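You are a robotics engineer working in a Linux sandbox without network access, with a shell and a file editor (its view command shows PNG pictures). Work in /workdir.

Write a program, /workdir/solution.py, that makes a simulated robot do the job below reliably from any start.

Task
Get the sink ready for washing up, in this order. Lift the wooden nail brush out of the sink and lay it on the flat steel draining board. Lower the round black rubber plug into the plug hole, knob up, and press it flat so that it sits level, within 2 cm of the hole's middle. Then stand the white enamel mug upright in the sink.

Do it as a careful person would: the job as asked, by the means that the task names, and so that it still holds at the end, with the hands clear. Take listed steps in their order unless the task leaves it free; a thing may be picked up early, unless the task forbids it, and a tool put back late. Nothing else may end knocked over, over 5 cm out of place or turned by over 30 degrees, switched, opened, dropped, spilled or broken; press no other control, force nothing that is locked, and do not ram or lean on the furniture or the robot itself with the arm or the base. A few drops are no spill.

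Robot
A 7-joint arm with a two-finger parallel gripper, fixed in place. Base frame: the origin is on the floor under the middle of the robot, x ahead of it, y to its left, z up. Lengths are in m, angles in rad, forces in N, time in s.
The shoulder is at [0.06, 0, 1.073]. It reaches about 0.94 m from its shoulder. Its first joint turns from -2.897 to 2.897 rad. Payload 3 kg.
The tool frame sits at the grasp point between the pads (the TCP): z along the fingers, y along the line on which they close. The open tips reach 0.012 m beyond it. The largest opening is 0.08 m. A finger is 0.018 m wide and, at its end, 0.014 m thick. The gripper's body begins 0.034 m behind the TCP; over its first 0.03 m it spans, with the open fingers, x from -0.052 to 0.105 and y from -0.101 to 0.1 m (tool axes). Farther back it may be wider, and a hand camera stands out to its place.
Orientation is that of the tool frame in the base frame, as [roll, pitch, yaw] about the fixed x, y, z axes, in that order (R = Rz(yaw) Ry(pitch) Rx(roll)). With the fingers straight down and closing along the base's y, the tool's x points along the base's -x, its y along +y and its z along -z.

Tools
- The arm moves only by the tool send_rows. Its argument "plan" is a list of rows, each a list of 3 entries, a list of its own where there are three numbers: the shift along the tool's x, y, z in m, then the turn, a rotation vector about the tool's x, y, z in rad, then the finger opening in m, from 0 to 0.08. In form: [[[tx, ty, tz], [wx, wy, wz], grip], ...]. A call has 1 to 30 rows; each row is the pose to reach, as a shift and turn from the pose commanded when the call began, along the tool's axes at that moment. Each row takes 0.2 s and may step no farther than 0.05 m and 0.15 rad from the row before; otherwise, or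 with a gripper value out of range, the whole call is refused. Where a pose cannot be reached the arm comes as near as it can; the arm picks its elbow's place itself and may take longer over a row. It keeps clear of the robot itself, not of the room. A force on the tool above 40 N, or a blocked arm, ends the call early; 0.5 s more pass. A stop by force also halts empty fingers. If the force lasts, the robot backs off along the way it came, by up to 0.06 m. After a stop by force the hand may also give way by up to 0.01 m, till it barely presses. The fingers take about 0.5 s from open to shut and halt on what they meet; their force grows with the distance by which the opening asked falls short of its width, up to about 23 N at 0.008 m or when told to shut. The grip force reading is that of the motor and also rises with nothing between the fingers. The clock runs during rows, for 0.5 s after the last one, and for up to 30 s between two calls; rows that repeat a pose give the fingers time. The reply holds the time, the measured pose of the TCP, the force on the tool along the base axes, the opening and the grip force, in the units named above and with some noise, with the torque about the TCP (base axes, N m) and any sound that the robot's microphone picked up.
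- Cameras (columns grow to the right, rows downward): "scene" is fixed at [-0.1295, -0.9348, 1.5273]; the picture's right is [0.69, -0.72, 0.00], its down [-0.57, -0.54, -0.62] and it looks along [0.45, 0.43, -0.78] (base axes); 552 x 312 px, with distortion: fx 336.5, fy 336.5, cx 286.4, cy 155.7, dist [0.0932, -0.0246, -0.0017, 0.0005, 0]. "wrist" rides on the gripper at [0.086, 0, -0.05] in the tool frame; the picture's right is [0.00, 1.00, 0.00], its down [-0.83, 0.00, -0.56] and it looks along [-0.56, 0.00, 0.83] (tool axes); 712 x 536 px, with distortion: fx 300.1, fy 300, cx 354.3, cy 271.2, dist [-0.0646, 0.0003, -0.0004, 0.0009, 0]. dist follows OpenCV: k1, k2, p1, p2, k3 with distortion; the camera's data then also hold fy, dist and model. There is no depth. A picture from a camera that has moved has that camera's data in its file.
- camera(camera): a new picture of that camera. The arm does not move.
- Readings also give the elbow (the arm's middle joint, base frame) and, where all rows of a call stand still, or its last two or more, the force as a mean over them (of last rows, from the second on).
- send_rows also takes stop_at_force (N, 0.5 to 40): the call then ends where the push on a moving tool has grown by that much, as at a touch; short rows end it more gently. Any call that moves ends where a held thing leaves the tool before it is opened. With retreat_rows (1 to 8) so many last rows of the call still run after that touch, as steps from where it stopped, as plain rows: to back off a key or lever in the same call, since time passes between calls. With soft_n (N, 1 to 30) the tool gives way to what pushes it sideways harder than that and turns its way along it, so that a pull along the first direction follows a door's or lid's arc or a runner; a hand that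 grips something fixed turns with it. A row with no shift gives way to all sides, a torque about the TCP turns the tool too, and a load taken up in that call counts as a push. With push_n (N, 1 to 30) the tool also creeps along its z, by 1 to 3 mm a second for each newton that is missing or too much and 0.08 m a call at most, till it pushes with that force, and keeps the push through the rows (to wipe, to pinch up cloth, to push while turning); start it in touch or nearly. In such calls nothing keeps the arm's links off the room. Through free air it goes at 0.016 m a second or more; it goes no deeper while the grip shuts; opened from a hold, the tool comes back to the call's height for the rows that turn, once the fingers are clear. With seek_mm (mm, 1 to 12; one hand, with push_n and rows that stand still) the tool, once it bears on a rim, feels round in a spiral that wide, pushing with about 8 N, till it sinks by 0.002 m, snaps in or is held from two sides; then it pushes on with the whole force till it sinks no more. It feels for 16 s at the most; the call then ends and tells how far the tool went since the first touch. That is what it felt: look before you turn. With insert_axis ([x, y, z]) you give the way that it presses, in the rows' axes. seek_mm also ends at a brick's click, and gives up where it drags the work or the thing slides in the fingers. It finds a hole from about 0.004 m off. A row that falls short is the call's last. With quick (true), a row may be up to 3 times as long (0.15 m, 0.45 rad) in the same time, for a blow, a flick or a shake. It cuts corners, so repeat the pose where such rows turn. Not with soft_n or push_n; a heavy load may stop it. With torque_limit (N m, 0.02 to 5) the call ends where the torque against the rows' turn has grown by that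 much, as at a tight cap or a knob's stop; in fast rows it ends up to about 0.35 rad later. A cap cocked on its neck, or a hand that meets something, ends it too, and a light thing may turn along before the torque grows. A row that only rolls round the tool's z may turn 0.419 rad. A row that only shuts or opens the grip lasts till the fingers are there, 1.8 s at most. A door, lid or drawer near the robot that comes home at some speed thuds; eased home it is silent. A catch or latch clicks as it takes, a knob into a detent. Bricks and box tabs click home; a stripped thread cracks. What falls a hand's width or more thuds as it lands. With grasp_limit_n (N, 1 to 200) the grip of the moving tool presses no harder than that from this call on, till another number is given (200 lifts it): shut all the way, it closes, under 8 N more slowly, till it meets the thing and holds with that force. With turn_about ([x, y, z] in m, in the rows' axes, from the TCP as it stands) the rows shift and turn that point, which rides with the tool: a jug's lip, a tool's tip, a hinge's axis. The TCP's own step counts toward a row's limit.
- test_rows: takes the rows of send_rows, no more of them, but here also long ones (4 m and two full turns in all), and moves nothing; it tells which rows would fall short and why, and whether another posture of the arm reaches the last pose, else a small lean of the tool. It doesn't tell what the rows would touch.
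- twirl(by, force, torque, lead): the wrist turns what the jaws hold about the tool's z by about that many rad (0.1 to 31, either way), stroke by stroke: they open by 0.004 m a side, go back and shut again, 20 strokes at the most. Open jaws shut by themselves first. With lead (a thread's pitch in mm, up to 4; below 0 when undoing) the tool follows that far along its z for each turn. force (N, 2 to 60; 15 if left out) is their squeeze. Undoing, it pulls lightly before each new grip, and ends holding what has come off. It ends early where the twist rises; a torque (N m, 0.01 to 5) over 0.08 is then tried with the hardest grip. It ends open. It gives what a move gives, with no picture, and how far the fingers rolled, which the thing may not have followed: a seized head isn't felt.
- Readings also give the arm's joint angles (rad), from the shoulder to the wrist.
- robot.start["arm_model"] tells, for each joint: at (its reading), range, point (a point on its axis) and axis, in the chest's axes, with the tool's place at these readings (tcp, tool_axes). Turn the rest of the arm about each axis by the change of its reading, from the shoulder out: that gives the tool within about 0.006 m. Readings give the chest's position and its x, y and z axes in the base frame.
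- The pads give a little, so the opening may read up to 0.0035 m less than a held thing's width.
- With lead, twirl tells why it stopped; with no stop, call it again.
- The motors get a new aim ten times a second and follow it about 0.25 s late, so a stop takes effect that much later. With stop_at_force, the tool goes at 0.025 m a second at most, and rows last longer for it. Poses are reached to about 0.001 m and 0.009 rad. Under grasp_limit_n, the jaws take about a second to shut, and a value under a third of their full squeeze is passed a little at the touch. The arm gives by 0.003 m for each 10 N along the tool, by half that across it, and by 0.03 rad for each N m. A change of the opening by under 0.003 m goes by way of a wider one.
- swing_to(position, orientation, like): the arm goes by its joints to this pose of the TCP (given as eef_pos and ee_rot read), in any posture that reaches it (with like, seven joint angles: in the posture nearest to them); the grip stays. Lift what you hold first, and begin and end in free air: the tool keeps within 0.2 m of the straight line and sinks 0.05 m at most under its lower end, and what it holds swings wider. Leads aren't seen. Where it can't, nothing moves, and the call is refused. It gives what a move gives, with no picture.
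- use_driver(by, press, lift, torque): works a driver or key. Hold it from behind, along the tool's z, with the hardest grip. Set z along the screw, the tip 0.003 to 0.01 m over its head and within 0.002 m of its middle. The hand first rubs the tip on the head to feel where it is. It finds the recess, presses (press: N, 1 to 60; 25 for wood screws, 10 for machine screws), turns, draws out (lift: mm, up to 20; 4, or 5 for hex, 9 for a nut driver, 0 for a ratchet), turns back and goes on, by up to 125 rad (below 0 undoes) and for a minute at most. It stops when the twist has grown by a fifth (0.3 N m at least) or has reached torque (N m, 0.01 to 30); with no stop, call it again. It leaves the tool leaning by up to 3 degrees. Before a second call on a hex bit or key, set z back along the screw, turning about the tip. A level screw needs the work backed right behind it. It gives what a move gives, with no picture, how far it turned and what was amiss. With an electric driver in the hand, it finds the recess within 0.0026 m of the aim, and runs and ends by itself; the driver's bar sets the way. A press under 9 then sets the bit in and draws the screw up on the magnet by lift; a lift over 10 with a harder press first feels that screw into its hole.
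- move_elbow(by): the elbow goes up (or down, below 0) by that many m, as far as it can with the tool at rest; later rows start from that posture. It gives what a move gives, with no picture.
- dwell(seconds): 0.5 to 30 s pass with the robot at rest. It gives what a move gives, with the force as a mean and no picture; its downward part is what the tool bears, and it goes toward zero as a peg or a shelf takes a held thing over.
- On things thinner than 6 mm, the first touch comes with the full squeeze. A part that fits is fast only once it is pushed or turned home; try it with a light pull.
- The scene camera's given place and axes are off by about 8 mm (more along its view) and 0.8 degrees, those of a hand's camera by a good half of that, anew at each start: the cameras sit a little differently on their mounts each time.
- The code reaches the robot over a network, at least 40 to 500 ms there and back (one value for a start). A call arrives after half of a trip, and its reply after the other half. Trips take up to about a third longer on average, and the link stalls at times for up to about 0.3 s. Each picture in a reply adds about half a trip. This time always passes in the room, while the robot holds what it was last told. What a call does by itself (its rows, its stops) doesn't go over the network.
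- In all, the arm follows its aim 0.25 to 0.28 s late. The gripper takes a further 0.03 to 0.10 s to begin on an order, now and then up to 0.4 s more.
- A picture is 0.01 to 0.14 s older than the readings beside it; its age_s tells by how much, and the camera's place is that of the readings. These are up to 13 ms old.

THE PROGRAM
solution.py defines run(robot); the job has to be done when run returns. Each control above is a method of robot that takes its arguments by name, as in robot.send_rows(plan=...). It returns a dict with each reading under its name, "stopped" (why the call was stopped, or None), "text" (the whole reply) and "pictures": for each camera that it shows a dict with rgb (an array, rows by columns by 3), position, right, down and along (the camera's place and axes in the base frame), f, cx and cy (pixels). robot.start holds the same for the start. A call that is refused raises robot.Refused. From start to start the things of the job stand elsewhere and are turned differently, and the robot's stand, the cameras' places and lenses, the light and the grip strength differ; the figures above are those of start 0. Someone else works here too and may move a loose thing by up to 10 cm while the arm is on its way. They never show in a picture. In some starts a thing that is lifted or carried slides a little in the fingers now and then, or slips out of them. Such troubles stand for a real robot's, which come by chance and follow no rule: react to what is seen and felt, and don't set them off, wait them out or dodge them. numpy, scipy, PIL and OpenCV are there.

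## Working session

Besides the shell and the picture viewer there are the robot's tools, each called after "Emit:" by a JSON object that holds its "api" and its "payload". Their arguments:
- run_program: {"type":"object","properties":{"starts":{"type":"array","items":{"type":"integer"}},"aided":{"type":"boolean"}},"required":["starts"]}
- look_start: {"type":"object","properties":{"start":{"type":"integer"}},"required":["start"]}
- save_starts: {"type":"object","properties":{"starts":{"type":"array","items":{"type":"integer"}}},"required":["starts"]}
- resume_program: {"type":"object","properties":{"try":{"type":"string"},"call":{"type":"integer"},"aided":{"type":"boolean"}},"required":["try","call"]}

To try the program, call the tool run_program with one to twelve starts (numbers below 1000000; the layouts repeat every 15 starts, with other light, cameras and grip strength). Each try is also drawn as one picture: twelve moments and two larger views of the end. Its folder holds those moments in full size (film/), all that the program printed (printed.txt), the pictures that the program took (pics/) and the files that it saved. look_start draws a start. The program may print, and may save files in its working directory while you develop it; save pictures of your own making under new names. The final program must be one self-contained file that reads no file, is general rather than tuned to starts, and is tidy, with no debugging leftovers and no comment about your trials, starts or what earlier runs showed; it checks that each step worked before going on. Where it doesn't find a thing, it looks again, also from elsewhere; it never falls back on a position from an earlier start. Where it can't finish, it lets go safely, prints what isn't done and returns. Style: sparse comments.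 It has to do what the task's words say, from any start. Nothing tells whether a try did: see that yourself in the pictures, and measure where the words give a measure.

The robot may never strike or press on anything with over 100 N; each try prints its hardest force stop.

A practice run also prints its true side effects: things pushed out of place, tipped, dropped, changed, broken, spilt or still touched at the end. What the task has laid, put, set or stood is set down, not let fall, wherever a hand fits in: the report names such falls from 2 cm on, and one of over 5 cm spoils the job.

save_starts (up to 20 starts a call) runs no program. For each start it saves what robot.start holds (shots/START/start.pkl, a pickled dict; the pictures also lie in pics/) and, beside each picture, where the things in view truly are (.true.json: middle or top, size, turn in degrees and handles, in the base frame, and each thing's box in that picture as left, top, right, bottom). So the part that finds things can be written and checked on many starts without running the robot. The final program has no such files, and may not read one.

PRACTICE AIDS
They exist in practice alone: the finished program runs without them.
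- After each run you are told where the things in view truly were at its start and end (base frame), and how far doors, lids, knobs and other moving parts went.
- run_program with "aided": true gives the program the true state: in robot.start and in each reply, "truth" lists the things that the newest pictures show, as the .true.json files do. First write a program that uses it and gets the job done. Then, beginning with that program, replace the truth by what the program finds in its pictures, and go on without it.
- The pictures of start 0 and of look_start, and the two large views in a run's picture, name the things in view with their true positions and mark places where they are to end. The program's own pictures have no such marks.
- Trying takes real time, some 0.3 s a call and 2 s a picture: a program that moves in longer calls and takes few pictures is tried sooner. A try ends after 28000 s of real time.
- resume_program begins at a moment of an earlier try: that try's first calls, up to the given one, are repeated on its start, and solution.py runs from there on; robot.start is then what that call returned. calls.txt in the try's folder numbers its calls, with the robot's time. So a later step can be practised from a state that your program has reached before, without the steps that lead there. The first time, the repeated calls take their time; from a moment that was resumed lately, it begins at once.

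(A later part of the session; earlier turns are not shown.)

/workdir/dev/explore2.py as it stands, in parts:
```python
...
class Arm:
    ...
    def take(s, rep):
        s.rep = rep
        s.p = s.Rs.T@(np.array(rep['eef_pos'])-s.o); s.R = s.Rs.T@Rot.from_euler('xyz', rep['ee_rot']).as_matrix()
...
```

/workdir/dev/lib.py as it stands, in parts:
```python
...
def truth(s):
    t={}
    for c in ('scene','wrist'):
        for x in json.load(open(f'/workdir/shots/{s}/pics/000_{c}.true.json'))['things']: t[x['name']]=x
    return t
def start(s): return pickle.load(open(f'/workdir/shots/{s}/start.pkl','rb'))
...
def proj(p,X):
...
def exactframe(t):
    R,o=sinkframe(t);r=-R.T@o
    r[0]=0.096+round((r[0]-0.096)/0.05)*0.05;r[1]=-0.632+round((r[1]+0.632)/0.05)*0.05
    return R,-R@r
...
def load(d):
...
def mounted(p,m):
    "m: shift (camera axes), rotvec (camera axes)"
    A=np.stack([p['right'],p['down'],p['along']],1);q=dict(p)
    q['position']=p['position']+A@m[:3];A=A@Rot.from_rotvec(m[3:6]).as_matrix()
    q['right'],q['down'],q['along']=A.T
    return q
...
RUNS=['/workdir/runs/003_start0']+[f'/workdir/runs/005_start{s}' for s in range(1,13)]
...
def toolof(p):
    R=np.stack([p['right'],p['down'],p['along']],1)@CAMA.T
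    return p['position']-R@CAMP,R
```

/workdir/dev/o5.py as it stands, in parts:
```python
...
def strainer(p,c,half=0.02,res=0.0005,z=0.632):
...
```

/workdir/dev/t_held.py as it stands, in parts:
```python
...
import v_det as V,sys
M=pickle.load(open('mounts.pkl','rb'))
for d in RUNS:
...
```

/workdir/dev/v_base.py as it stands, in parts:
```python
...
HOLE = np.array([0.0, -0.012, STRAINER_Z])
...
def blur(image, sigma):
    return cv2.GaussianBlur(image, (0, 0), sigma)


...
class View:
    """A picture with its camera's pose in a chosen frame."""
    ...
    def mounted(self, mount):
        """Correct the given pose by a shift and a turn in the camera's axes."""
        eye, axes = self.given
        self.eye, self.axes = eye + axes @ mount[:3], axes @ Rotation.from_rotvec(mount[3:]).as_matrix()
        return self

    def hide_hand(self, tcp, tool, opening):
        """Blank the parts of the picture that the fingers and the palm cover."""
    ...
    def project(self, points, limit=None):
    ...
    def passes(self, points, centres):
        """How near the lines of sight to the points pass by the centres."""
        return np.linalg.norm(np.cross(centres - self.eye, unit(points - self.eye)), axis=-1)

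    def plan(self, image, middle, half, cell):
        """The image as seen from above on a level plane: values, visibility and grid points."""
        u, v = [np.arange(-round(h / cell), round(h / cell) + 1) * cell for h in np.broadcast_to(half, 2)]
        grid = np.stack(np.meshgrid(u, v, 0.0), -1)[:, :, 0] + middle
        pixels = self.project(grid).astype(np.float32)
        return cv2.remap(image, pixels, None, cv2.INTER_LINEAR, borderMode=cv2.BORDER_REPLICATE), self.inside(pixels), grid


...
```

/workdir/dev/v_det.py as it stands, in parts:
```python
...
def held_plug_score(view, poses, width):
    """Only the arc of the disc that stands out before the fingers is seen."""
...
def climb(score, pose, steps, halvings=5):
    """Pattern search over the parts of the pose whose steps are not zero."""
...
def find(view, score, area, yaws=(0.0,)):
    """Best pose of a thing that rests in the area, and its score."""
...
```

```bash
cd /workdir/dev; cat >> v_det.py <<'E'


def find_strainer(view, guess, reach):
    """Middle of the twelve slots in the plug hole, and how clearly they show."""
    cell, radius = 0.0005, 0.026
    patch, seen, grid = view.plan(view.grey, guess, reach + radius, cell)
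    seen &= np.isfinite(patch)
    patch = np.where(seen, patch, 0).astype(np.float32)
    detail = (patch - blur(patch, 6) / np.maximum(blur(np.float32(seen), 6), 1e-3)) * seen
    detail /= np.sqrt(blur(detail ** 2, 6) + 0.02 ** 2)
    n = round(radius / cell)
    v, u = np.mgrid[-n:n + 1, -n:n + 1] * cell
    weight = np.clip((np.hypot(u, v) - 0.009) / 0.003, 0, 1) * np.clip((0.025 - np.hypot(u, v)) / 0.003, 0, 1)
    match = cv2.matchTemplate(detail, np.float32(-weight * np.cos(12 * np.arctan2(v, u)) / weight.sum()), cv2.TM_CCORR)
    i, j = np.add(np.unravel_index(match[1:-1, 1:-1].argmax(), match[2:, 2:].shape), 1)
    shift = [(a - c) / min(2 * (a - 2 * b + c), -1e-9) for a, b, c in (match[i, j - 1:j + 2], match[i - 1:i + 2, j])]
    return grid[i + n, j + n] + cell * np.r_[np.clip(shift, -1, 1), 0], match[i, j]


def calibrate(sightings):
    """The hole's place and the hand camera's mount that best explain all sightings of the strainer."""
    def errors(q):
        hole = HOLE + np.r_[q[:2], 0]
        misses = [(view.mounted(q[2:]).project(hole) - pixel) * weight for view, pixel, weight in sightings]
        return np.concatenate(misses + [q / np.repeat([0.03, 0.0045, 0.007], [2, 3, 3])])

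    fit = least_squares(errors, np.zeros(8), loss='soft_l1', f_scale=2, x_scale=0.001)
    return HOLE + np.r_[fit.x[:2], 0], fit.x[2:], np.linalg.inv(fit.jac.T @ fit.jac)
E
cat > t_cal.py <<'E'
from lib import *
import v_det as V,sys
M=pickle.load(open('mounts.pkl','rb'))
for d in RUNS:
    L=load(d);S={}
    for i in (1,2,3,4,5,6,8,9,15,16):
        v=V.View(L[i][1]).hide_hand(*toolof(L[i][1]),0.08 if i<8 else 0.036 if i<10 else 0.019)
        x,s=V.find_strainer(v,V.HOLE,0.02)
        if s>0.28: S[i]=(v,v.project(x),s/0.2)
    out=[]
    h,m,C=V.calibrate([S[i] for i in S if i<10])
    i=12 if d[-2:] not in('t2','t7') else 11
    v=V.View(L[i][1]).mounted(m);q,s=V.find(v,V.plug_score,V.BOARD);out.append((q[:2]-L[i][2]['plug'][0][:2])*1000)
    out.append((h-V.HOLE)[:2]*1000)
    h,m,C=V.calibrate(list(S.values()))
    out.append((h-V.HOLE)[:2]*1000)
    c=L[15][2]['plug'][0];v=V.View(L[15][1]).mounted(m);f=lambda w:(lambda p:V.held_plug_score(v,p,w))
    q=np.r_[c-[0,0,0.0135],0,0,0]
    q,s=V.climb(f(0.0012),q,[0.002,0.002,0,0,0,0],2);q,s=V.climb(f(0.0005),q,[0.0005,0.0005,0,0,0,0],4)
    out.append(((h-V.HOLE)-(q[:3]-c))[:2]*1000)
    print(d[-2:],list(S),*['%5.1f %5.1f |'%tuple(o) for o in out],(np.sqrt(np.diag(C))[:5]*1000).round(1),((m-M[d])[:3]*1000).round(1))
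E
python3 t_cal.py
```

```text
t0 [1, 2, 3, 4, 8, 9, 15]  -0.1  -0.4 |   0.1   0.1 |   0.3   0.1 |   0.5  -0.6 | [0.3 0.4 0.5 0.5 0.7] [-0.  -0.2  0.1]
t1 [1, 2, 3, 4, 8, 9, 15]   0.4  -1.3 |   0.4  -0.8 |   0.4  -0.8 |  -0.1  -0.6 | [0.3 0.4 0.4 0.4 0.6] [ 0.2 -0.1 -0. ]
t2 [1, 2, 3, 4, 8, 9, 15]   0.8   1.3 |   0.7  -0.2 |   1.0  -0.0 |   0.9  -0.7 | [0.3 0.4 0.5 0.5 0.6] [-0.2 -0.9 -0.1]
t3 [1, 2, 3, 4, 8, 9, 15, 16]  -0.3  -5.5 |   0.3   0.3 |   0.3   0.3 |   0.4  -1.0 | [0.3 0.3 0.4 0.4 0.5] [-0.3  0.   0.1]
t4 [1, 2, 3, 4, 5, 9, 15, 16]  -1.4   0.4 |  -0.5  -0.0 |  -0.4   0.1 |   0.5  -0.2 | [0.2 0.2 0.3 0.4 0.5] [0.3 0.2 0.1]
t5 [1, 2, 3, 4, 9, 15]   1.9  -2.6 |   2.6  -1.4 |   2.8  -0.7 |   0.2  -0.5 | [4.5 4.9 4.4 4.  2.8] [-2.3 -0.  -0.1]
t6 [1, 2, 3, 4, 5, 6, 8, 9, 15, 16]  -0.6  -0.6 |  -0.8  -0.1 |  -0.9  -0.1 |  -0.1  -0.3 | [0.2 0.2 0.2 0.3 0.2] [0.3 0.5 1. ]
t7 [1, 2, 3, 4, 8, 9, 15, 16]  -0.7  -0.1 |  -0.4  -0.4 |  -0.3  -0.3 |   0.3  -0.5 | [0.3 0.3 0.4 0.4 0.7] [0.4 0.4 0.2]
t8 [1, 2, 3, 4, 5, 6, 8, 9, 15]  -0.2  -0.7 |   0.3  -0.3 |  -0.1  -0.2 |   0.4  -0.6 | [0.2 0.3 0.4 0.4 0.4] [ 0.1  0.3 -0. ]
t9 [1, 2, 3, 4, 9, 15]   0.0  -2.1 |   0.4  -2.1 |   0.5  -1.8 |  -0.1  -0.3 | [4.5 4.5 4.4 3.7 2.6] [-0.6 -1.5 -1.1]
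10 [1, 2, 3, 4, 5, 6, 8, 9, 15, 16]   0.1  -0.4 |   0.4   0.9 |   0.2   0.6 |   0.3  -0.9 | [0.1 0.2 0.3 0.3 0.4] [-0.6 -0.3  0.4]
11 [1, 2, 3, 4, 9, 15]   1.7   0.3 |  -0.2  -2.1 |  -0.3  -2.1 |  -0.3  -0.9 | [4.5 4.7 4.4 3.8 2.6] [ 0.3 -1.4 -1.1]
12 [1, 2, 3, 4, 9, 15]  -0.7  -7.1 |   2.6  -6.8 |   2.6  -6.2 |   0.2  -0.7 | [4.5 4.6 4.4 3.8 2.6] [-2.4 -5.  -3.4]
```

```bash
cd /workdir/dev; cat > z8.py <<'E'
from lib import *
r=[]
for k in range(13):
    L=load(RUNS[k]);tcp,R=toolof(L[29][1]);p=L[30][1]
    uv=proj(p,tcp+R@[0.02,0,-0.1])
    if not(40<uv[0]<p['rgb'].shape[1]-40 and 30<uv[1]<p['rgb'].shape[0]-40): continue
    h=int(p['f']*0.2/np.linalg.norm(tcp-p['position']));uv=uv.round();K=420/(2*h)
    im=cv2.resize(cv2.getRectSubPix(p['rgb'],(2*h,2*h),tuple(map(float,uv))),(420,420),interpolation=cv2.INTER_CUBIC)
    for (x0,x1,y,z0,z1),col in(((-0.035,0.035,0.101,-0.1,-0.034),(255,0,0)),((0.035,0.105,0.05,-0.1,-0.034),(0,255,0))):
        C=np.array([(x,s*y,z) for x in(x0,x1) for s in(-1,1) for z in(z0,z1)]);P=((proj(p,tcp+C@R.T)-uv+h)*K).astype(int)
        for a in range(8):
            for b in(1,2,4):
                if a&b==0: cv2.line(im,tuple(P[a].tolist()),tuple(P[a|b].tolist()),col,1)
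    r.append(im[...,::-1])
r=r[:8];cv2.imwrite('/tmp/z.png',np.vstack([np.hstack(r[:4]),np.hstack(r[4:8])]))
for s in range(15):
    R,o=exactframe(truth(s));st=start(s);print(s,(R.T@(np.array(st['eef_pos'])-o)).round(2),(R.T@-o).round(2)[:2],round(np.degrees(np.arctan2(R[1,0],R[0,0]))),np.round(st['joint angles'],1))
E
python3 z8.py
```

```text
0 [ 0.43 -0.35  1.08] [ 0.15 -0.68] -135 [-1.6 -0.3 -0.   2.4 -0.   1.1 -1.6]
1 [ 0.48 -0.36  1.08] [ 0.15 -0.63] -135 [-1.8 -0.3 -0.   2.4 -0.   1.1 -1.8]
2 [ 0.32 -0.17  1.05] [ 0.1  -0.63] -45 [ 0.4 -0.3  0.   2.4  0.   1.   0.4]
3 [ 0.4  -0.36  1.09] [ 0.1  -0.68] -45 [ 0.  -0.5  0.   2.5  0.   1.1  0. ]
4 [ 0.35 -0.15  1.04] [ 0.3  -0.63] -45 [ 0.7 -0.3  0.   2.5  0.   1.   0.7]
5 [-0.17 -0.33  1.13] [ 0.1  -0.73] -90 [ 0.6 -0.4  0.   2.3  0.   1.2  0.7]
6 [-0.13 -0.23  1.14] [ 0.15 -0.68] -45 [ 1.3 -0.1  0.1  2.   0.   1.2  1.4]
7 [ 0.24 -0.3   1.09] [ 0.2  -0.68] -90 [-0.  -0.7 -0.1  2.7 -0.1  1.2 -0.1]
8 [ 0.39 -0.25  1.04] [ 0.2  -0.68] -90 [ 0.1 -0.4 -0.5  2.5 -0.2  1.  -0.3]
9 [ 0.04 -0.36  1.05] [ 0.2  -0.73] -45 [ 1.3 -0.5  0.   2.6  0.   1.   1.3]
10 [ 0.1 -0.2  1. ] [ 0.15 -0.73] -90 [ 0.1 -0.1  0.   2.4  0.   0.9  0.1]
11 [ 0.45 -0.39  1.08] [ 0.15 -0.63] -135 [-1.8 -0.5 -0.   2.5 -0.   1.1 -1.8]
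12 [ 0.49 -0.29  1.07] [ 0.1  -0.68] -135 [-1.7  0.  -0.   2.   0.   1.1 -1.7]
13 [ 0.3  -0.22  1.03] [ 0.15 -0.68] -45 [ 0.5 -0.3  0.   2.5  0.   0.9  0.5]
14 [-0.11 -0.26  1.06] [ 0.1  -0.68] -90 [ 0.5 -0.4  0.   2.5  0.   1.   0.5]
```

View /tmp/z.png

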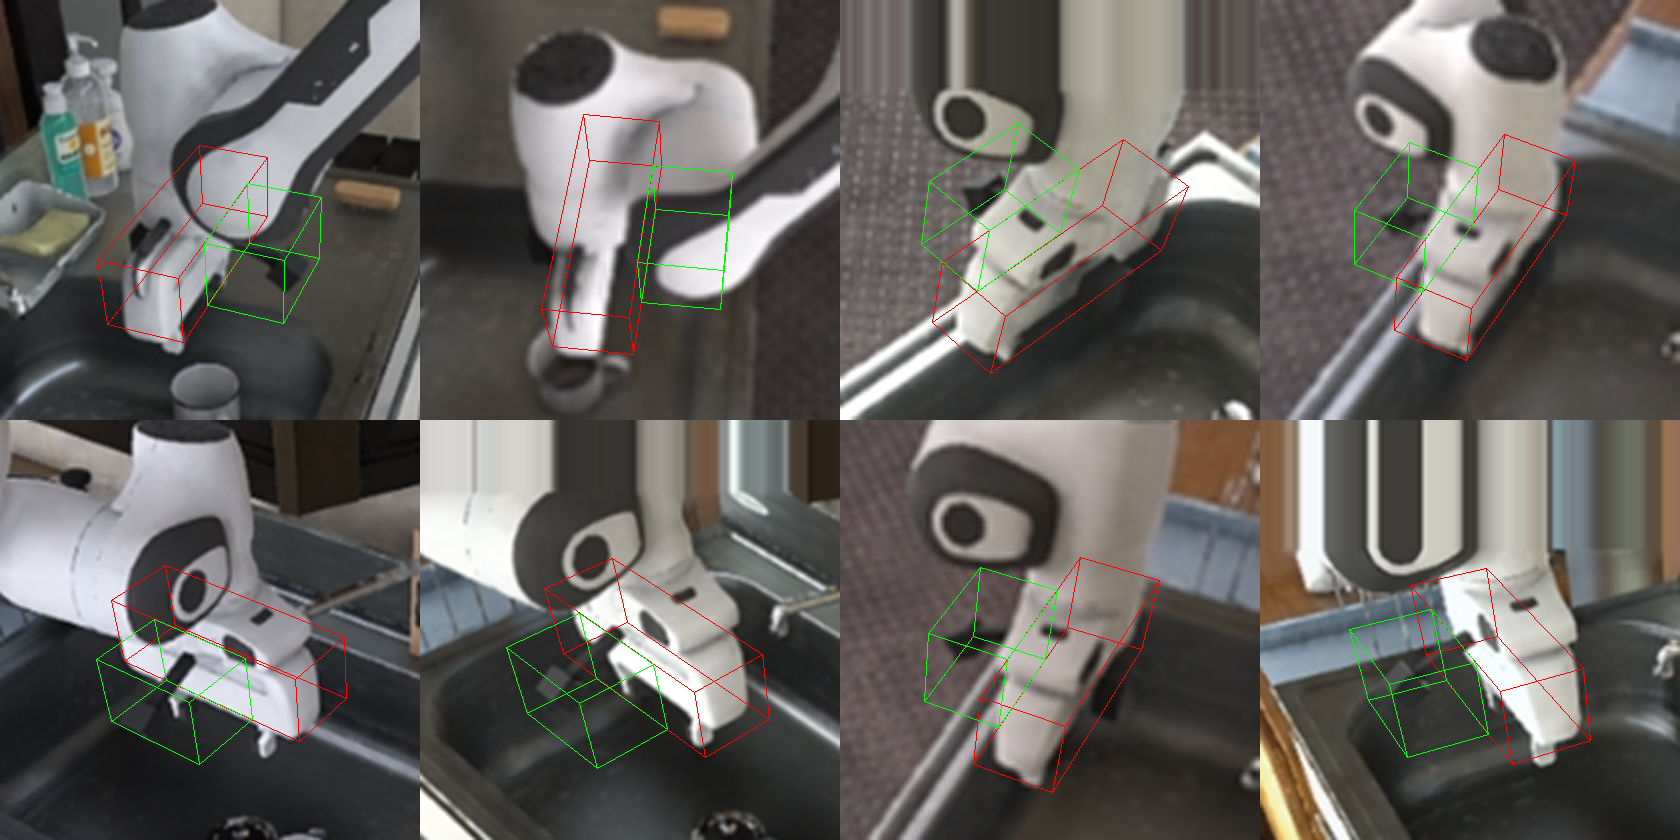

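```bash
cd /workdir/dev; python3 - <<'E'
from lib import *
st=start(0);print(st.keys());m=st['arm_model']
print({k:(v if k!='joints' else '') for k,v in m.items()} if isinstance(m,dict) else '')
J=m['joints'] if isinstance(m,dict) and 'joints' in m else m
for j in J: print(j)
for s in range(15):
    t=truth(s);st=start(s);mm=st['arm_model'];J=mm['joints']
    sh=np.array(st['chest position'])+np.array(J[1]['point'])
    print(s,sh.round(3),[round(float(np.linalg.norm((np.array(t[n]['centre'])-sh)[:2])),2) for n in('nail brush','sink plug','enamel mug')],end=' | ' if s%2==0 else '\n')
E
```

```text
dict_keys(['stopped', 'text', 'time_s', 'eef_pos', 'ee_rot', 'contact_force', 'moment', 'opening', 'grasp_force', 'joint angles', 'elbow', 'chest position', 'chest axes', 'pictures', 'arm_model'])
{'at': [-1.61426, -0.34104, -0.02374, 2.41344, -0.00908, 1.06919, -1.63188], 'range': [[-2.86234, 2.86234], [-1.72788, 1.72788], [-2.86234, 2.86234], [0.10472, 3.03687], [-2.86234, 2.86234], [-0.57596, 3.12414], [-3.64774, 2.07694]], 'point': [[0.06, 0.0, 0.0], [0.06, 0.0, 0.0], [0.0646, 0.1056, 0.2978], [0.0593, 0.028, 0.3254], [0.0355, -0.3476, 0.213], [0.0355, -0.3476, 0.213], [0.0301, -0.4354, 0.106]], 'axis': [[0.0, 0.0, 1.0], [0.9991, -0.0434, 0.0], [0.0145, 0.3341, 0.9424], [0.9978, -0.0656, 0.0079], [-0.0537, -0.8751, -0.4809], [0.9981, -0.0613, 0.0], [0.0, 0.0001, -1.0]], 'slides': [False, False, False, False, False, False, False], 'tcp': [0.0301, -0.4354, 0.006], 'tool_axes': [[-1.0, 0.0002, 0.0], [0.0002, 1.0, 0.0001], [0.0, 0.0001, -1.0]]}
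at
range
point
axis
slides
tcp
tool_axesTraceback (most recent call last):
  File "<stdin>", line 7, in <module>
KeyError: 'joints'
```

```bash
mkdir -p /workdir/dev && cd /workdir/dev && cat > main.py <<'E'
"""Ready the sink: brush onto the draining board, plug into the plug hole, mug into the basin.

The sink is found in the pictures first; all further work is in its frame: the origin under the
basin's middle, u towards the draining board, v towards the wall, z up from the room's floor.
A thing's pose is (u, v, z of its foot, yaw). The hand's is (u, v, z, heading, pitch, roll), the
heading being the way its camera faces.
"""
import itertools

import cv2
import numpy as np
from scipy.ndimage import map_coordinates
from scipy.optimize import least_squares
from scipy.spatial.transform import Rotation

PI = np.pi
UP = np.array([0.0, 0.0, 1.0])
RISE = np.array([0.0, 0.0, 1.0, 0.0, 0.0, 0.0])
TOOL_DOWN = np.diag([-1.0, 1.0, -1.0])
OPEN = 0.08

COUNTER_Z, FLOOR_Z = 0.794, 0.640
HOLE = np.array([0.0, -0.012, 0.632])
BOARD = ((0.32, 0.68), (-0.26, 0.17), COUNTER_Z)
BASIN = ((-0.26, 0.26), (-0.18, 0.16), FLOOR_Z)
BOARD_FLAT = ((0.346, 0.656), (-0.232, 0.118))
BASIN_FLAT = ((-0.24, 0.24), (-0.15, 0.14))

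# Upright solids: u, v, yaw, half length, half width, corner radius, foot, top.
FITTINGS = [
    (0.095, 0.124, 1.067, 0.095, 0.012, 0.012, 0.924, 0.978),   # spout
    (0.133, 0.290, 0.0, 0.058, 0.046, 0.0, 0.79, 0.965),        # tap block
    (0.175, 0.215, 0.0, 0.075, 0.040, 0.02, 0.88, 0.99),        # tap and lever
    (0.313, 0.218, 0.0, 0.112, 0.064, 0.01, 0.79, 0.86),        # sponge tray
    (0.545, 0.240, 0.0, 0.125, 0.040, 0.04, 0.79, 1.04),        # bottles
    (-0.21, 0.360, 0.0, 0.200, 0.200, 0.0, 0.985, 2.0),         # window
    (0.000, 0.360, 1.067, 0.190, 0.035, 0.0, 0.985, 2.0),       # its open sash
    (0.150, 0.500, 0.0, 0.900, 0.205, 0.0, 0.0, 2.0),           # wall
    (-0.60, 0.050, 0.0, 0.235, 0.300, 0.0, 0.0, 1.0),           # dish rack
]

# Hue, its spread and least saturation.
WOOD, SPONGE, TEAL = (30, 9, 0.33), (57, 9, 0.25), (168, 12, 0.4)

DISC_HEIGHT, DISC_TOP, DISC_FOOT = 0.0064, 0.0298, 0.0293
KNOB_HEIGHT, KNOB_RADIUS = 0.0252, 0.0095
RIM_HEIGHT, RIM_RADIUS = 0.0785, 0.0418
TIPS_ON_DISC = 0.0205


class Mishap(Exception):
    """A step went wrong and may be tried again."""


class Stuck(Exception):
    """The job cannot go on."""


# ---------------------------------------------------------------- geometry

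def turn(angle):
    return Rotation.from_euler('z', angle).as_matrix()


def unit(v):
    return v / np.linalg.norm(v, axis=-1, keepdims=True)


def bearing(v):
    return np.arctan2(v[1], v[0])


def spokes(angles):
    return np.stack([np.cos(angles), np.sin(angles), np.zeros_like(angles)], -1)


def circle(n):
    return spokes(np.arange(n) * 2 * PI / n)


def apart(a, b):
    return np.linalg.norm(np.subtract(a, 0)[..., :2] - np.subtract(b, 0)[..., :2], axis=-1)


def combinations(*values):
    return np.array(list(itertools.product(*values)), float)


def hand_pose(u, v, z, heading=90, pitch=0):
    return np.array([u, v, z, np.radians(heading), np.radians(pitch), 0.0])


def tool_axes(pose):
    return Rotation.from_euler('ZYX', pose[..., 3:]).as_matrix() @ TOOL_DOWN


def outline_distance(du, dv, length, width, corner):
    a, b = np.abs(du) - length + corner, np.abs(dv) - width + corner
    return np.hypot(np.maximum(a, 0), np.maximum(b, 0)) + np.minimum(np.maximum(a, b), 0) - corner


def solid_distance(points, solid):
    u, v, yaw, length, width, corner, foot, top = solid
    local = (points - (u, v, 0)) @ turn(yaw)
    side = outline_distance(local[..., 0], local[..., 1], length, width, corner)
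    height = np.maximum(foot - local[..., 2], local[..., 2] - top)
    return np.hypot(np.maximum(side, 0), np.maximum(height, 0)) + np.minimum(np.maximum(side, height), 0)


def sink_distance(points):
    """Level faces count 8 mm lower than they are, since their height is known so well."""
    u, v, z = np.moveaxis(points, -1, 0)
    rise = np.clip((z - FLOOR_Z) / (COUNTER_Z - FLOOR_Z), 0, 1) ** 0.6
    wall = outline_distance(u, v + 0.01, 0.255 + 0.05 * rise, 0.165 + 0.04 * rise, 0.05 + 0.06 * rise)
    return np.maximum(z - COUNTER_Z + 0.008, np.minimum(-wall, z - FLOOR_Z + 0.008))


def within(points, area, margin=0.0):
    return all(np.all((points[..., i] > area[i][0] + margin) & (points[..., i] < area[i][1] - margin)) for i in (0, 1))


def hand_balls(opening):
    """The hand and wrist as balls: x, y, z in the tool's axes, and radius."""
    fingers = [(x, side * (opening / 2 + y), z, 0) for x in (-0.009, 0.009) for side in (-1, 1)
               for y, z in ((0, 0.013), (0.014, 0.013), (0.02, -0.012))]
    palm = combinations((-0.033, 0, 0.033), np.linspace(-0.101, 0.101, 9), (-0.034, -0.067, -0.1), (0,))
    camera = combinations((-0.052, 0.06, 0.083, 0.105), (-0.025, 0.025), (-0.034, -0.07), (0,))
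    wrist = [(0, 0, z, 0.054) for z in np.arange(-0.13, -0.28, -0.02)] + [(0, -0.06, -0.13, 0.035)]
    return np.vstack([fingers, palm, camera, wrist])


# ---------------------------------------------------------------- pictures

def blur(image, sigma):
    return cv2.GaussianBlur(image, (0, 0), sigma)


def disc(radius):
    return cv2.getStructuringElement(cv2.MORPH_ELLIPSE, (2 * radius + 1,) * 2)


def hue_match(rgb, hue, spread, saturation):
    h, s, v = cv2.split(cv2.cvtColor(blur(rgb, 0.8) / 255, cv2.COLOR_RGB2HSV))
    return (np.clip(2 - np.abs(h - hue) / spread, 0, 1) * np.clip((s - saturation) / 0.1, 0, 1)
            * np.clip((v - 0.12) / 0.1, 0, 1))


def soft(x, knee):
    """Squash into -1..1; what is not seen counts as nothing."""
    return np.nan_to_num(x / (np.abs(x) + knee))


def average(values, weights):
    return (values * weights).sum(-1) / np.maximum(weights.sum(-1), 1)


class View:
    """A picture, with its camera's pose in the frame that axes and origin give."""

    def __init__(self, picture, axes=np.eye(3), origin=np.zeros(3)):
        self.rgb = np.asarray(picture['rgb'], np.float32)
        self.log = np.log(self.rgb + 8)
        self.grey = blur(self.log.mean(2), 0.7)
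        self.blue = blur(self.log[..., 2] - self.log[..., 0], 0.8)
        self.wood = hue_match(self.rgb, *WOOD)
        self.focal = np.array([picture['f'], picture.get('fy', picture['f'])])
        self.centre = np.array([picture['cx'], picture['cy']])
        self.dist = np.array(picture.get('dist', np.zeros(5)), float)
        self.given = (axes.T @ (np.array(picture['position']) - origin),
                      axes.T @ np.array([picture[k] for k in ('right', 'down', 'along')]).T)
        self.eye, self.axes = self.given

    def mounted(self, mount):
        """Correct the given pose by a shift and a turn in the camera's axes."""
        eye, axes = self.given
        self.eye, self.axes = eye + axes @ mount[:3], axes @ Rotation.from_rotvec(mount[3:]).as_matrix()
        return self

    def without_hand(self, pose, opening):
        mask, axes = np.zeros(self.grey.shape, np.uint8), tool_axes(pose)
        for side in (-1, 1):
            finger = [(x, side * (opening / 2 - 0.003 + y), z) for x in (-0.012, 0.013)
                      for y, z in ((0, 0.015), (0.021, 0.015), (0, -0.03), (0.033, -0.03))]
            corners = self.project(pose[:3] + np.array(finger) @ axes.T, limit=9)
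            cv2.fillConvexPoly(mask, cv2.convexHull(np.int32(corners)), 1)
        mask[int(self.project(pose[:3] - 0.03 * axes[:, 2])[1]):] = 1
        for image in (self.grey, self.blue, self.wood):
            image[cv2.dilate(mask, disc(8)) > 0] = np.nan
        return self

    def project(self, points, limit=None):
        d = (points - self.eye) @ self.axes
        depth = np.maximum(d[..., 2], 1e-3)
        x, y = d[..., 0] / depth, d[..., 1] / depth
        k1, k2, p1, p2, k3 = self.dist
        r2 = x * x + y * y
        gain = 1 + r2 * (k1 + r2 * (k2 + r2 * k3))
        lens = np.stack([x * gain + 2 * p1 * x * y + p2 * (r2 + 2 * x * x),
                         y * gain + 2 * p2 * x * y + p1 * (r2 + 2 * y * y)], -1)
        valid = r2 < (limit or 1.7 * np.sum((self.centre / self.focal) ** 2))
        return np.where(valid[..., None], lens * self.focal + self.centre, -1e3)

    def sample(self, image, points):
        pixels = self.project(points)
        return map_coordinates(image, [pixels[..., 1], pixels[..., 0]], order=1, cval=np.nan)

    def step(self, image, points, outward):
        return self.sample(image, points + outward) - self.sample(image, points - outward)

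    def passes(self, points, centres):
        """How near the lines of sight to the points pass by the centres."""
        return np.linalg.norm(np.cross(centres - self.eye, unit(points - self.eye)), axis=-1)

    def from_above(self, image, middle, half, cell):
        """The image drawn on a level square round middle, and which of its cells are seen."""
        line = np.arange(-round(half / cell), round(half / cell) + 1) * cell
        pixels = self.project(np.stack(np.meshgrid(line, line, 0.0), -1)[:, :, 0] + middle).astype(np.float32)
        drawn = cv2.remap(image, pixels, None, cv2.INTER_LINEAR)
        seen = np.all((pixels > 1) & (pixels < np.array(image.shape[1::-1]) - 2), -1)
        return np.nan_to_num(drawn), seen & np.isfinite(np.atleast_3d(drawn)[..., 0])


# ---------------------------------------------------------------- finding the sink

def sink_edges():
    """Points on the counter's outline and the basin's rim, with the angles of their normals."""
    rows = [(u, -0.272, PI / 2) for u in np.arange(-0.35, 0.7, 0.03)]
    rows += [(u, v, 0) for u in (-0.36, 0.69) for v in np.arange(-0.25, 0.2, 0.03)]
    rows += [(u, -0.222, PI / 2) for u in np.arange(-0.2, 0.21, 0.03)]
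    rows += [(u, 0.205, PI / 2) for u in np.arange(-0.2, 0.15, 0.03)]
    rows += [(u, v, 0) for u in (-0.315, 0.312) for v in np.arange(-0.11, 0.13, 0.015)]
    for u, v, first in ((0.2, -0.11, -PI / 2), (-0.2, -0.11, PI), (-0.2, 0.09, PI / 2)):
        rows += [(u + 0.113 * np.cos(a), v + 0.113 * np.sin(a), a) for a in first + np.linspace(0.15, 1.42, 10)]
    return np.array(rows)


def match_sink(views, yaws, offsets, cell):
    """Best yaw and offset (along the sink's axes) of the sink, and its lead over all other poses."""
    half = 320 * cell
    marks = [(WOOD, (0.0, 0.0, 0.67)), (WOOD, (0.133, 0.25, 0.87)),
             (SPONGE, (0.32, 0.215, 0.84)), (TEAL, (0.46, 0.23, 0.92))]
    grain, colours = 0, [0] * len(marks)
    for view in views:
        image, seen = view.from_above(blur(view.log, 0.7), UP * COUNTER_Z, half, cell)
        slope = cv2.Sobel(image, -1, 1, 0) + 1j * cv2.Sobel(image, -1, 0, 1)
        way = (slope ** 2).mean(2) * cv2.erode(np.uint8(seen), disc(2)) / (blur((abs(slope) ** 2).mean(2), 2.5) + 0.1)
        grain = grain + blur(way.real, 1.5) + 1j * blur(way.imag, 1.5)
        for i, (hue, place) in enumerate(marks):
            match, seen = view.from_above(hue_match(view.rgb, *hue), UP * place[2], half, cell)
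            match = blur(match * seen, 2)
            colours[i] += blur(cv2.dilate(np.clip(2 * match - 3 * blur(match, 16), 0, 1), disc(3)), 2)
    edges, scores = sink_edges(), []
    for yaw in yaws:
        def read(layer, points):
            own, shift = [np.rint(p @ turn(yaw)[:2, :2].T / cell).astype(int) @ (1, len(layer)) for p in (points, offsets)]
            return layer.take(layer.size // 2 + shift[:, None] + own, mode='clip')

        lines = (read(grain, edges[:, :2]) @ np.exp(-2j * (edges[:, 2] + yaw))).real / len(edges)
        scores.append(lines + 0.15 * sum(read(layer, np.array([place[:2]]))[:, 0] for layer, (_, place) in zip(colours, marks)))
    scores = np.array(scores)
    k, i = np.unravel_index(scores.argmax(), scores.shape)
    others = (np.cos(yaws - yaws[k]) < np.cos(0.15))[:, None] | (apart(offsets, offsets[i]) > 0.1)
    return yaws[k], offsets[i], scores[k, i] - scores[others].max(initial=0)


def find_strainer(view, guess, reach):
    """The middle of the twelve slots in the plug hole, and how clearly they show."""
    cell, radius = 0.0005, 0.026
    patch, seen = view.from_above(view.grey, guess, reach + radius, cell)
    seen = np.float32(seen)
    detail = (patch - blur(patch * seen, 6) / np.maximum(blur(seen, 6), 1e-3)) * seen
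    detail /= np.sqrt(blur(detail ** 2, 6) + 0.02 ** 2)
    n = round(radius / cell)
    v, u = np.mgrid[-n:n + 1, -n:n + 1] * cell
    weight = np.clip((np.hypot(u, v) - 0.009) / 0.003, 0, 1) * np.clip((0.025 - np.hypot(u, v)) / 0.003, 0, 1)
    slots = np.float32(-weight * np.cos(12 * np.arctan2(v, u)) / weight.sum())
    match = cv2.matchTemplate(detail, slots, cv2.TM_CCORR)
    i, j = np.add(np.unravel_index(match[1:-1, 1:-1].argmax(), match[2:, 2:].shape), 1)
    shift = [(a - c) / min(2 * (a - 2 * b + c), -1e-9) for a, b, c in (match[i, j - 1:j + 2], match[i - 1:i + 2, j])]
    return guess + cell * np.r_[np.clip(shift, -1, 1) + (j, i) - len(match) // 2, 0], match[i, j]


def calibrate(sightings):
    """The hole's place and the hand camera's mount that best explain all sightings of the strainer."""
    def errors(q):
        hole = HOLE + np.r_[q[:2], 0]
        misses = [(view.mounted(q[2:]).project(hole) - pixel) * clarity / 0.2 for view, pixel, clarity in sightings]
        return np.concatenate(misses + [q / np.repeat([0.03, 0.0045, 0.007], [2, 3, 3])])

    fit = least_squares(errors, np.zeros(8), loss='soft_l1', f_scale=2, x_scale=0.001).x
    return HOLE + np.r_[fit[:2], 0], fit[2:]


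# ---------------------------------------------------------------- finding the things

def climb(score, pose, steps, halvings=5):
    moves = combinations(*[(0, -s, s) if s else (0,) for s in steps])
    for _ in range(halvings):
        for _ in range(8):
            values = score(pose + moves)
            pose = pose + moves[values.argmax()]
            if values.argmax() == 0:
                break
        moves = moves / 2
    return pose, values.max()


class Thing:
    """A loose thing. score() rates poses by the contrast across its edges, looking width to each side."""
    name, sure, cell, yaws = '', 1.0, 0.004, (0.0,)

    def __init__(self):
        self.pose = None

    def find(self, view, area):
        poses = combinations(np.arange(*area[0], self.cell), np.arange(*area[1], self.cell), area[2:], (0.0,))
        middles = poses[:, :3] + 0.02 * UP
        poses = poses[self.likely(view, middles) & (unit(view.eye - middles)[:, 2] > 0.5)]
        if not len(poses):
            return None, 0.0
        poses = (poses[:, None] + np.outer(self.yaws, (0, 0, 0, 1))).reshape(-1, 4)
        values, found = self.score(view, poses, 0.75 * self.cell), []
        for _ in range(4):
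            pose = poses[values.argmax()]
            values[apart(poses, pose) < 0.02] = -9
            width = np.clip(1.3 * np.linalg.norm(pose[:3] - view.eye) / view.focal[0], 0.0006, 0.0019)
            found.append(climb(lambda p: self.score(view, p, width), pose, (0.002, 0.002, 0, 0.1 * (len(self.yaws) > 1))))
        return max(found, key=lambda f: f[1])

    def likely(self, view, points):
        return np.isfinite(view.sample(view.grey, points))

    def seen(self, view, pose):
        self.pose = pose

    def surface(self):
        """Points round its foot and its top."""
        return np.vstack([(np.clip(1.3 * circle(12), -1, 1) if corner < width else circle(12)) * (length, width, 0) @ turn(yaw).T + (u, v, z)
                          for u, v, yaw, length, width, corner, foot, top in self.solids() for z in (foot, top)])

    def area(self):
        return BOARD if self.pose[2] > (FLOOR_Z + COUNTER_Z) / 2 else BASIN


class Brush(Thing):
    name, sure, cell, yaws = 'brush', 0.45, 0.008, np.arange(0, PI, PI / 10)

    def solids(self):
        u, v, z, yaw = self.pose
        return [(u, v, yaw, 0.048, 0.018, 0.005, z, z + 0.034)]

    def likely(self, view, points):
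        return view.sample(view.wood, points + 0.008 * UP) > 0.3

    def score(self, view, poses, width):
        outline = np.r_[combinations(np.linspace(-0.036, 0.036, 7), (-0.017, 0.017), (0,)),
                        combinations((-0.0465, 0.0465), np.linspace(-0.009, 0.009, 4), (0,))]
        normals = np.sign(outline) * (np.abs(outline) > (0.04, 0.01, 0))
        axes = Rotation.from_rotvec(poses[:, 3:] * UP).as_matrix().swapaxes(1, 2)
        out, edge = normals @ axes, poses[:, None, :3] + outline @ axes
        edge = edge + UP * np.where(((view.eye - edge) * out).sum(-1, keepdims=True) > 0, 0.019, 0.031)
        back = poses[:, None, :3] + outline * (0.7, 0.3, 0) @ axes + 0.033 * UP
        steps = sum(np.nan_to_num(-view.step(view.wood, edge, w * out)) for w in (width, 0.006))
        return (0.35 * steps + 0.3 * np.nan_to_num(view.sample(view.wood, back))).mean(-1)


class Plug(Thing):
    name, sure = 'plug', 0.55

    def solids(self):
        u, v, z, _ = self.pose
        return [(u, v, 0, 0.031, 0.031, 0.031, z, z + 0.009), (u, v, 0, 0.01, 0.01, 0.01, z, z + 0.027)]

    def score(self, view, poses, width):
        foot, out = poses[:, None, :3], circle(48 if width < 0.002 else 16)
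        top, knob = foot + DISC_HEIGHT * UP + DISC_TOP * out, foot + KNOB_HEIGHT * UP
        facing, clear = (unit(view.eye - top) * out).sum(-1), view.passes(top, knob) > 0.013
        upper = soft(view.step(view.grey, top, width * out), 0.15)
        outline = np.where(facing > 0, soft(view.step(view.grey, foot + DISC_TOP * out, width * out), 0.15), upper)
        edges = average(np.maximum(outline, -0.5 * outline) - 0.6 * upper * (facing * DISC_HEIGHT > 1.5 * width), clear)

        rubber = top - 0.007 * out
        shade, bare = view.sample(view.grey, rubber), clear & (view.passes(rubber, knob) > 0.014)
        level = average(np.nan_to_num(shade, nan=5), bare)[:, None]
        blotchy = average(np.nan_to_num(np.abs(shade - level), nan=0.2), bare)

        crown = soft(-view.step(view.grey, knob + KNOB_RADIUS * out, width * out), 0.4).mean(-1)
        gleam = np.maximum(*[view.sample(view.grey, knob + r * out) for r in (0.005, 0.0082)])
        lone = soft(gleam - np.maximum(view.sample(view.grey, knob + (0.012 + width) * out), level), 0.4)
        lone = np.sort(lone)[:, :len(out) * 3 // 4].mean(-1)
        return 0.7 * edges + 0.4 * crown + 0.6 * lone - 2 * np.minimum(blotchy, 0.4)

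    def find_held(self, view, guess):
        """Fit a level disc to the arc that stands out before the fingers."""
        out = spokes(bearing(view.eye - guess) + np.linspace(-1.3, 1.3, 50))

        def score(feet, width):
            top = feet[:, None] + DISC_HEIGHT * UP + DISC_TOP * out
            side = np.clip((unit(view.eye - top) * out).sum(-1) * DISC_HEIGHT / width / 2 - 0.5, 0, 1)
            outline = soft(view.step(view.grey, feet[:, None] + DISC_FOOT * out, width * out), 0.5)
            return (outline - side * soft(view.step(view.grey, top, width * out), 0.5)).mean(-1)

        foot, _ = climb(lambda p: score(p, 0.0012), guess, (0.002, 0.002, 0), 2)
        return climb(lambda p: score(p, 0.0005), foot, (0.0005, 0.0005, 0), 4)


class Mug(Thing):
    """Its yaw is the way the handle points."""
    name, sure = 'mug', 0.26

    def solids(self):
        u, v, z, yaw = self.pose
        return [(u, v, 0, 0.044, 0.044, 0.044, z, z + 0.08),
                (u + 0.056 * np.cos(yaw), v + 0.056 * np.sin(yaw), yaw, 0.02, 0.02, 0.02, z + 0.02, z + 0.072)]

    def likely(self, view, points):
        return np.isfinite(view.sample(view.grey, points[:, None] + 0.06 * UP + RIM_RADIUS * circle(8))).sum(-1) > 3

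    def score(self, view, poses, width):
        out = circle(40 if width < 0.002 else 20)
        rim = poses[:, None, :3] + RIM_HEIGHT * UP + RIM_RADIUS * out
        band = np.mean([view.sample(view.blue, rim + k * width * out) for k in (-0.7, 0, 0.7)], 0)
        inner, outer = rim - (0.004 + width) * out, rim + (0.004 + width) * out
        bluer = band - np.maximum(view.sample(view.blue, inner), view.sample(view.blue, outer))
        darker = view.sample(view.grey, inner) - view.sample(view.grey, rim)
        return (soft(bluer, 0.15) + 0.5 * soft(darker, 0.4)).mean(-1)

    def seen(self, view, pose):
        """The handle is where the bow shows as white as the wall, or else where it would be hidden."""
        if self.pose is None or apart(pose, self.pose) > 0.01:
            self.handle_votes = 0
        out = circle(72)[:, None]
        bow = np.array([(0.052, 0.066), (0.058, 0.067), (0.064, 0.065), (0.069, 0.06), (0.071, 0.053), (0.07, 0.046)])
        points = pose[:3] + bow[:, :1] * out + bow[:, 1:] * UP
        white = np.nanpercentile(view.sample(view.grey, pose[:3] + 0.07 * UP + 0.036 * circle(24)), 70)
        votes = soft(view.sample(view.grey, points) - white + 0.45, 0.2)
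        axis = pose[:3] + np.linspace(0.01, RIM_HEIGHT, 8)[:, None] * UP
        level = view.eye + (points - view.eye)[..., None, :] * ((axis[:, 2] - view.eye[2]) / (points[..., 2:] - view.eye[2]))[..., None]
        self.handle_votes = self.handle_votes + (votes * (apart(level, axis).min(-1) > 0.046)).mean(-1)
        self.pose = np.r_[pose[:3], self.handle_votes.argmax() * 2 * PI / 72]
E
cat > t2.py <<'E'
import sys,time,pickle
from lib import *
import main as V
M=pickle.load(open('mounts.pkl','rb'))
def posev(p):
    t,R=toolof(p);return np.r_[t,Rot.from_matrix(R@V.TOOL_DOWN).as_euler('ZYX')]
if sys.argv[1]=='mug':
  for d in RUNS:
    L=load(d);row=[];m=V.Mug()
    for i,a in((1,V.BOARD),(2,V.BOARD),(21,V.BOARD),(22,V.BOARD),(28,V.BASIN),(29,V.BASIN)):
        v=V.View(L[i][1]).mounted(M[d]).without_hand(posev(L[i][1]),0.08);q,s=m.find(v,a)
        if s<m.sure: row.append('   --- %.2f     '%s);continue
        m1=V.Mug();m1.seen(v,q);m.seen(v,q);c,yaw,_=L[i][2]['mug'];w=lambda x:(np.degrees(x-yaw)+180)%360-180
        row.append('%3.1f %.2f %4.0f %4.0f'%(V.apart(q,c)*1000,s,w(m1.pose[3]),w(m.pose[3])))
    print(d[-2:],'%4.0f'%np.degrees(L[2][2]['mug'][1]),'|'.join(row))
else:
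  E=[];t0=time.time()
  for s in range(40):
    R,o=exactframe(truth(s));st=start(s)
    yaw,off,lead=V.match_sink([V.View(p) for p in st['pictures'].values()],np.radians(np.arange(-180,180,1.5)),V.combinations(np.arange(-0.75,0.4,0.015),np.arange(0.35,1.0,0.015)),0.005)
    A=V.turn(yaw);E.append([*(R.T@(A@np.r_[off,0]-o))[:2]*1000,np.degrees(V.bearing((R.T@A)[:,0])),lead*100])
  E=np.array(E);print(np.abs(E).max(0),np.sort(E[:,3])[:5],(time.time()-t0)/40)
  for d in RUNS:
    L=load(d);out=[]
    for idx in((1,),(1,2),(1,2,3)):
        yaw,off,lead=V.match_sink([V.View(L[i][1]).mounted(M[d]*0) for i in idx],np.radians(np.arange(-6,6.1,0.25)),V.combinations(np.arange(-0.06,0.061,0.003),np.arange(-0.06,0.061,0.003)),0.003)
        out.append('%5.2f %s %.2f'%(np.degrees(yaw),(off*1000).round(),lead))
    print(d[-2:],np.degrees(M[d][3:]).round(1),out)
E
python3 t2.py mug > /tmp/a & python3 t2.py sink > /tmp/b; wait; cat /tmp/a /tmp/b
```

```text
t0   73 3.7 0.48   -3   -3|1.8 0.69    2   -3|1.3 0.73   67    2|1.2 0.76   92    2|1.2 0.65  171  171|1.0 0.44    1    1
t1  197 1.2 0.40   -2   -2|0.8 0.65    3   -2|0.5 0.74   -2   -2|1.4 0.64    3   -2|1.4 0.72    1    1|0.6 0.54  -74  -84
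t2  108 2.6 0.41   -3   -3|0.6 0.45    7   -3|1.4 0.67   52   -3|1.5 0.62  -33   -3|1.8 0.64  -92  -92|1.8 0.38    3  -77
t3  -63 0.9 0.60    3    3|0.5 0.65   -2    3|0.4 0.72   -2    3|0.2 0.64    3    3|1.4 0.62    6    6|2.0 0.39  111    6
t4  -91 3.2 0.43   -4   -4|1.7 0.29 -144   -4|1.8 0.73  -79   -4|1.7 0.61   -4   -4|1.4 0.64   70   70|1.2 0.41    0   75
t5    4 1.4 0.67   -4   -4|1.1 0.60   -4   -4|1.5 0.72   -4   -4|1.3 0.68   -4   -4|   --- 0.06     |   --- 0.13     
t6   84 2.9 0.52    1    1|1.1 0.59   81    1|0.4 0.60   51    1|0.7 0.54   76    1|0.4 0.40    4    4|0.6 0.37   -1    4
t7   91 2.6 0.51    4    4|1.4 0.52   74    4|0.3 0.58   49    4|0.3 0.50  -36    4|0.8 0.46  -70  -70|0.8 0.30  -45  -55
t8  204    --- 0.08     |1.4 0.73    1    1|0.6 0.62   -4    1|0.9 0.45    1    1|   --- 0.08     |   --- 0.11     
t9  189    --- 0.10     |0.8 0.35 -124 -124|1.5 0.60   -4   -4|1.3 0.60    1    1|1.6 0.60   -4   -4|1.0 0.36   -4   -4
10  193    --- 0.11     |2.2 0.75    2    2|1.8 0.74    2    2|1.9 0.58    2    2|1.9 0.64  159  159|2.2 0.46   -1  174
11  161 0.5 0.51   -1   -1|0.8 0.49 -121    4|1.2 0.74    4    4|1.2 0.59    4    4|0.9 0.58 -163 -163|1.1 0.45   -3 -143
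12  222 0.4 0.54  143  143|1.1 0.56   -7   -7|1.5 0.55   -2   -2|1.8 0.42   -7   -7|1.4 0.51   -4   -4|1.6 0.30  136   -4
[39.         21.46799878  3.         74.81658105] [28.81699043 30.26350787 31.63315101 32.82358837 33.15311924] 2.934476751089096
t0 [-0.6  0.   0.4] [' 0.25 [-27.  -3.] 0.73', ' 0.25 [-27.  -3.] 1.04', ' 0.25 [-24.  -3.] 1.32']
t1 [ 0. -0.  0.] ['-0.25 [0. 0.] 0.99', ' 0.00 [6. 0.] 1.47', '-0.25 [6. 0.] 1.87']
t2 [-0.3  0.7  0.4] ['-0.25 [12.  0.] 0.93', ' 1.50 [9. 0.] 1.55', ' 1.50 [12.  0.] 1.99']
t3 [-0.2 -0.   0.3] [' 3.00 [ 3. -3.] 0.28', ' 4.00 [ 3. -6.] 0.45', ' 1.50 [3. 9.] 1.86']
t4 [-0.3  0.4 -0.2] ['-0.25 [ 6. -3.] 1.01', '-0.25 [ 9. -3.] 1.57', '-0.25 [ 9. -3.] 1.97']
t5 [-0.3 -0.1 -0.1] ['-0.25 [-27.  -3.] 0.67', '-0.25 [-21.  -3.] 1.32', '-0.25 [-21.  -3.] 1.59']
t6 [-0.2  0.1  0. ] [' 0.00 [ 9. -6.] 0.83', ' 0.00 [ 6. -6.] 1.29', ' 0.00 [ 6. -6.] 1.54']
t7 [-0.2 -0.1 -0.1] ['-0.25 [-6.  6.] 0.95', '-0.25 [-3.  6.] 1.56', '-0.25 [-3.  6.] 1.96']
t8 [-0.3  0.   0.1] [' 0.00 [ 0. -3.] 0.98', ' 0.25 [ 3. -3.] 1.47', ' 0.25 [ 3. -3.] 1.87']
t9 [0.1 0.1 0.2] [' 0.00 [ 3. -3.] 1.01', ' 0.75 [ 6. -3.] 1.57', ' 0.50 [ 6. -3.] 1.98']
10 [ 0.4 -0.2  0. ] ['-0.25 [-3.  0.] 0.90', ' 4.00 [-6.  0.] 0.31', ' 3.25 [-3. 12.] 0.09']
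11 [-0.5 -0.2 -0.3] ['-0.25 [-30.  -6.] 0.69', '-0.25 [ 0. -6.] 1.58', '-0.25 [ 0. -6.] 1.92']
12 [-0.3  0.1 -0.8] ['-1.25 [ 3. -6.] 1.08', '-1.25 [ 6. -6.] 1.59', '-1.25 [ 6. -6.] 1.94']
```

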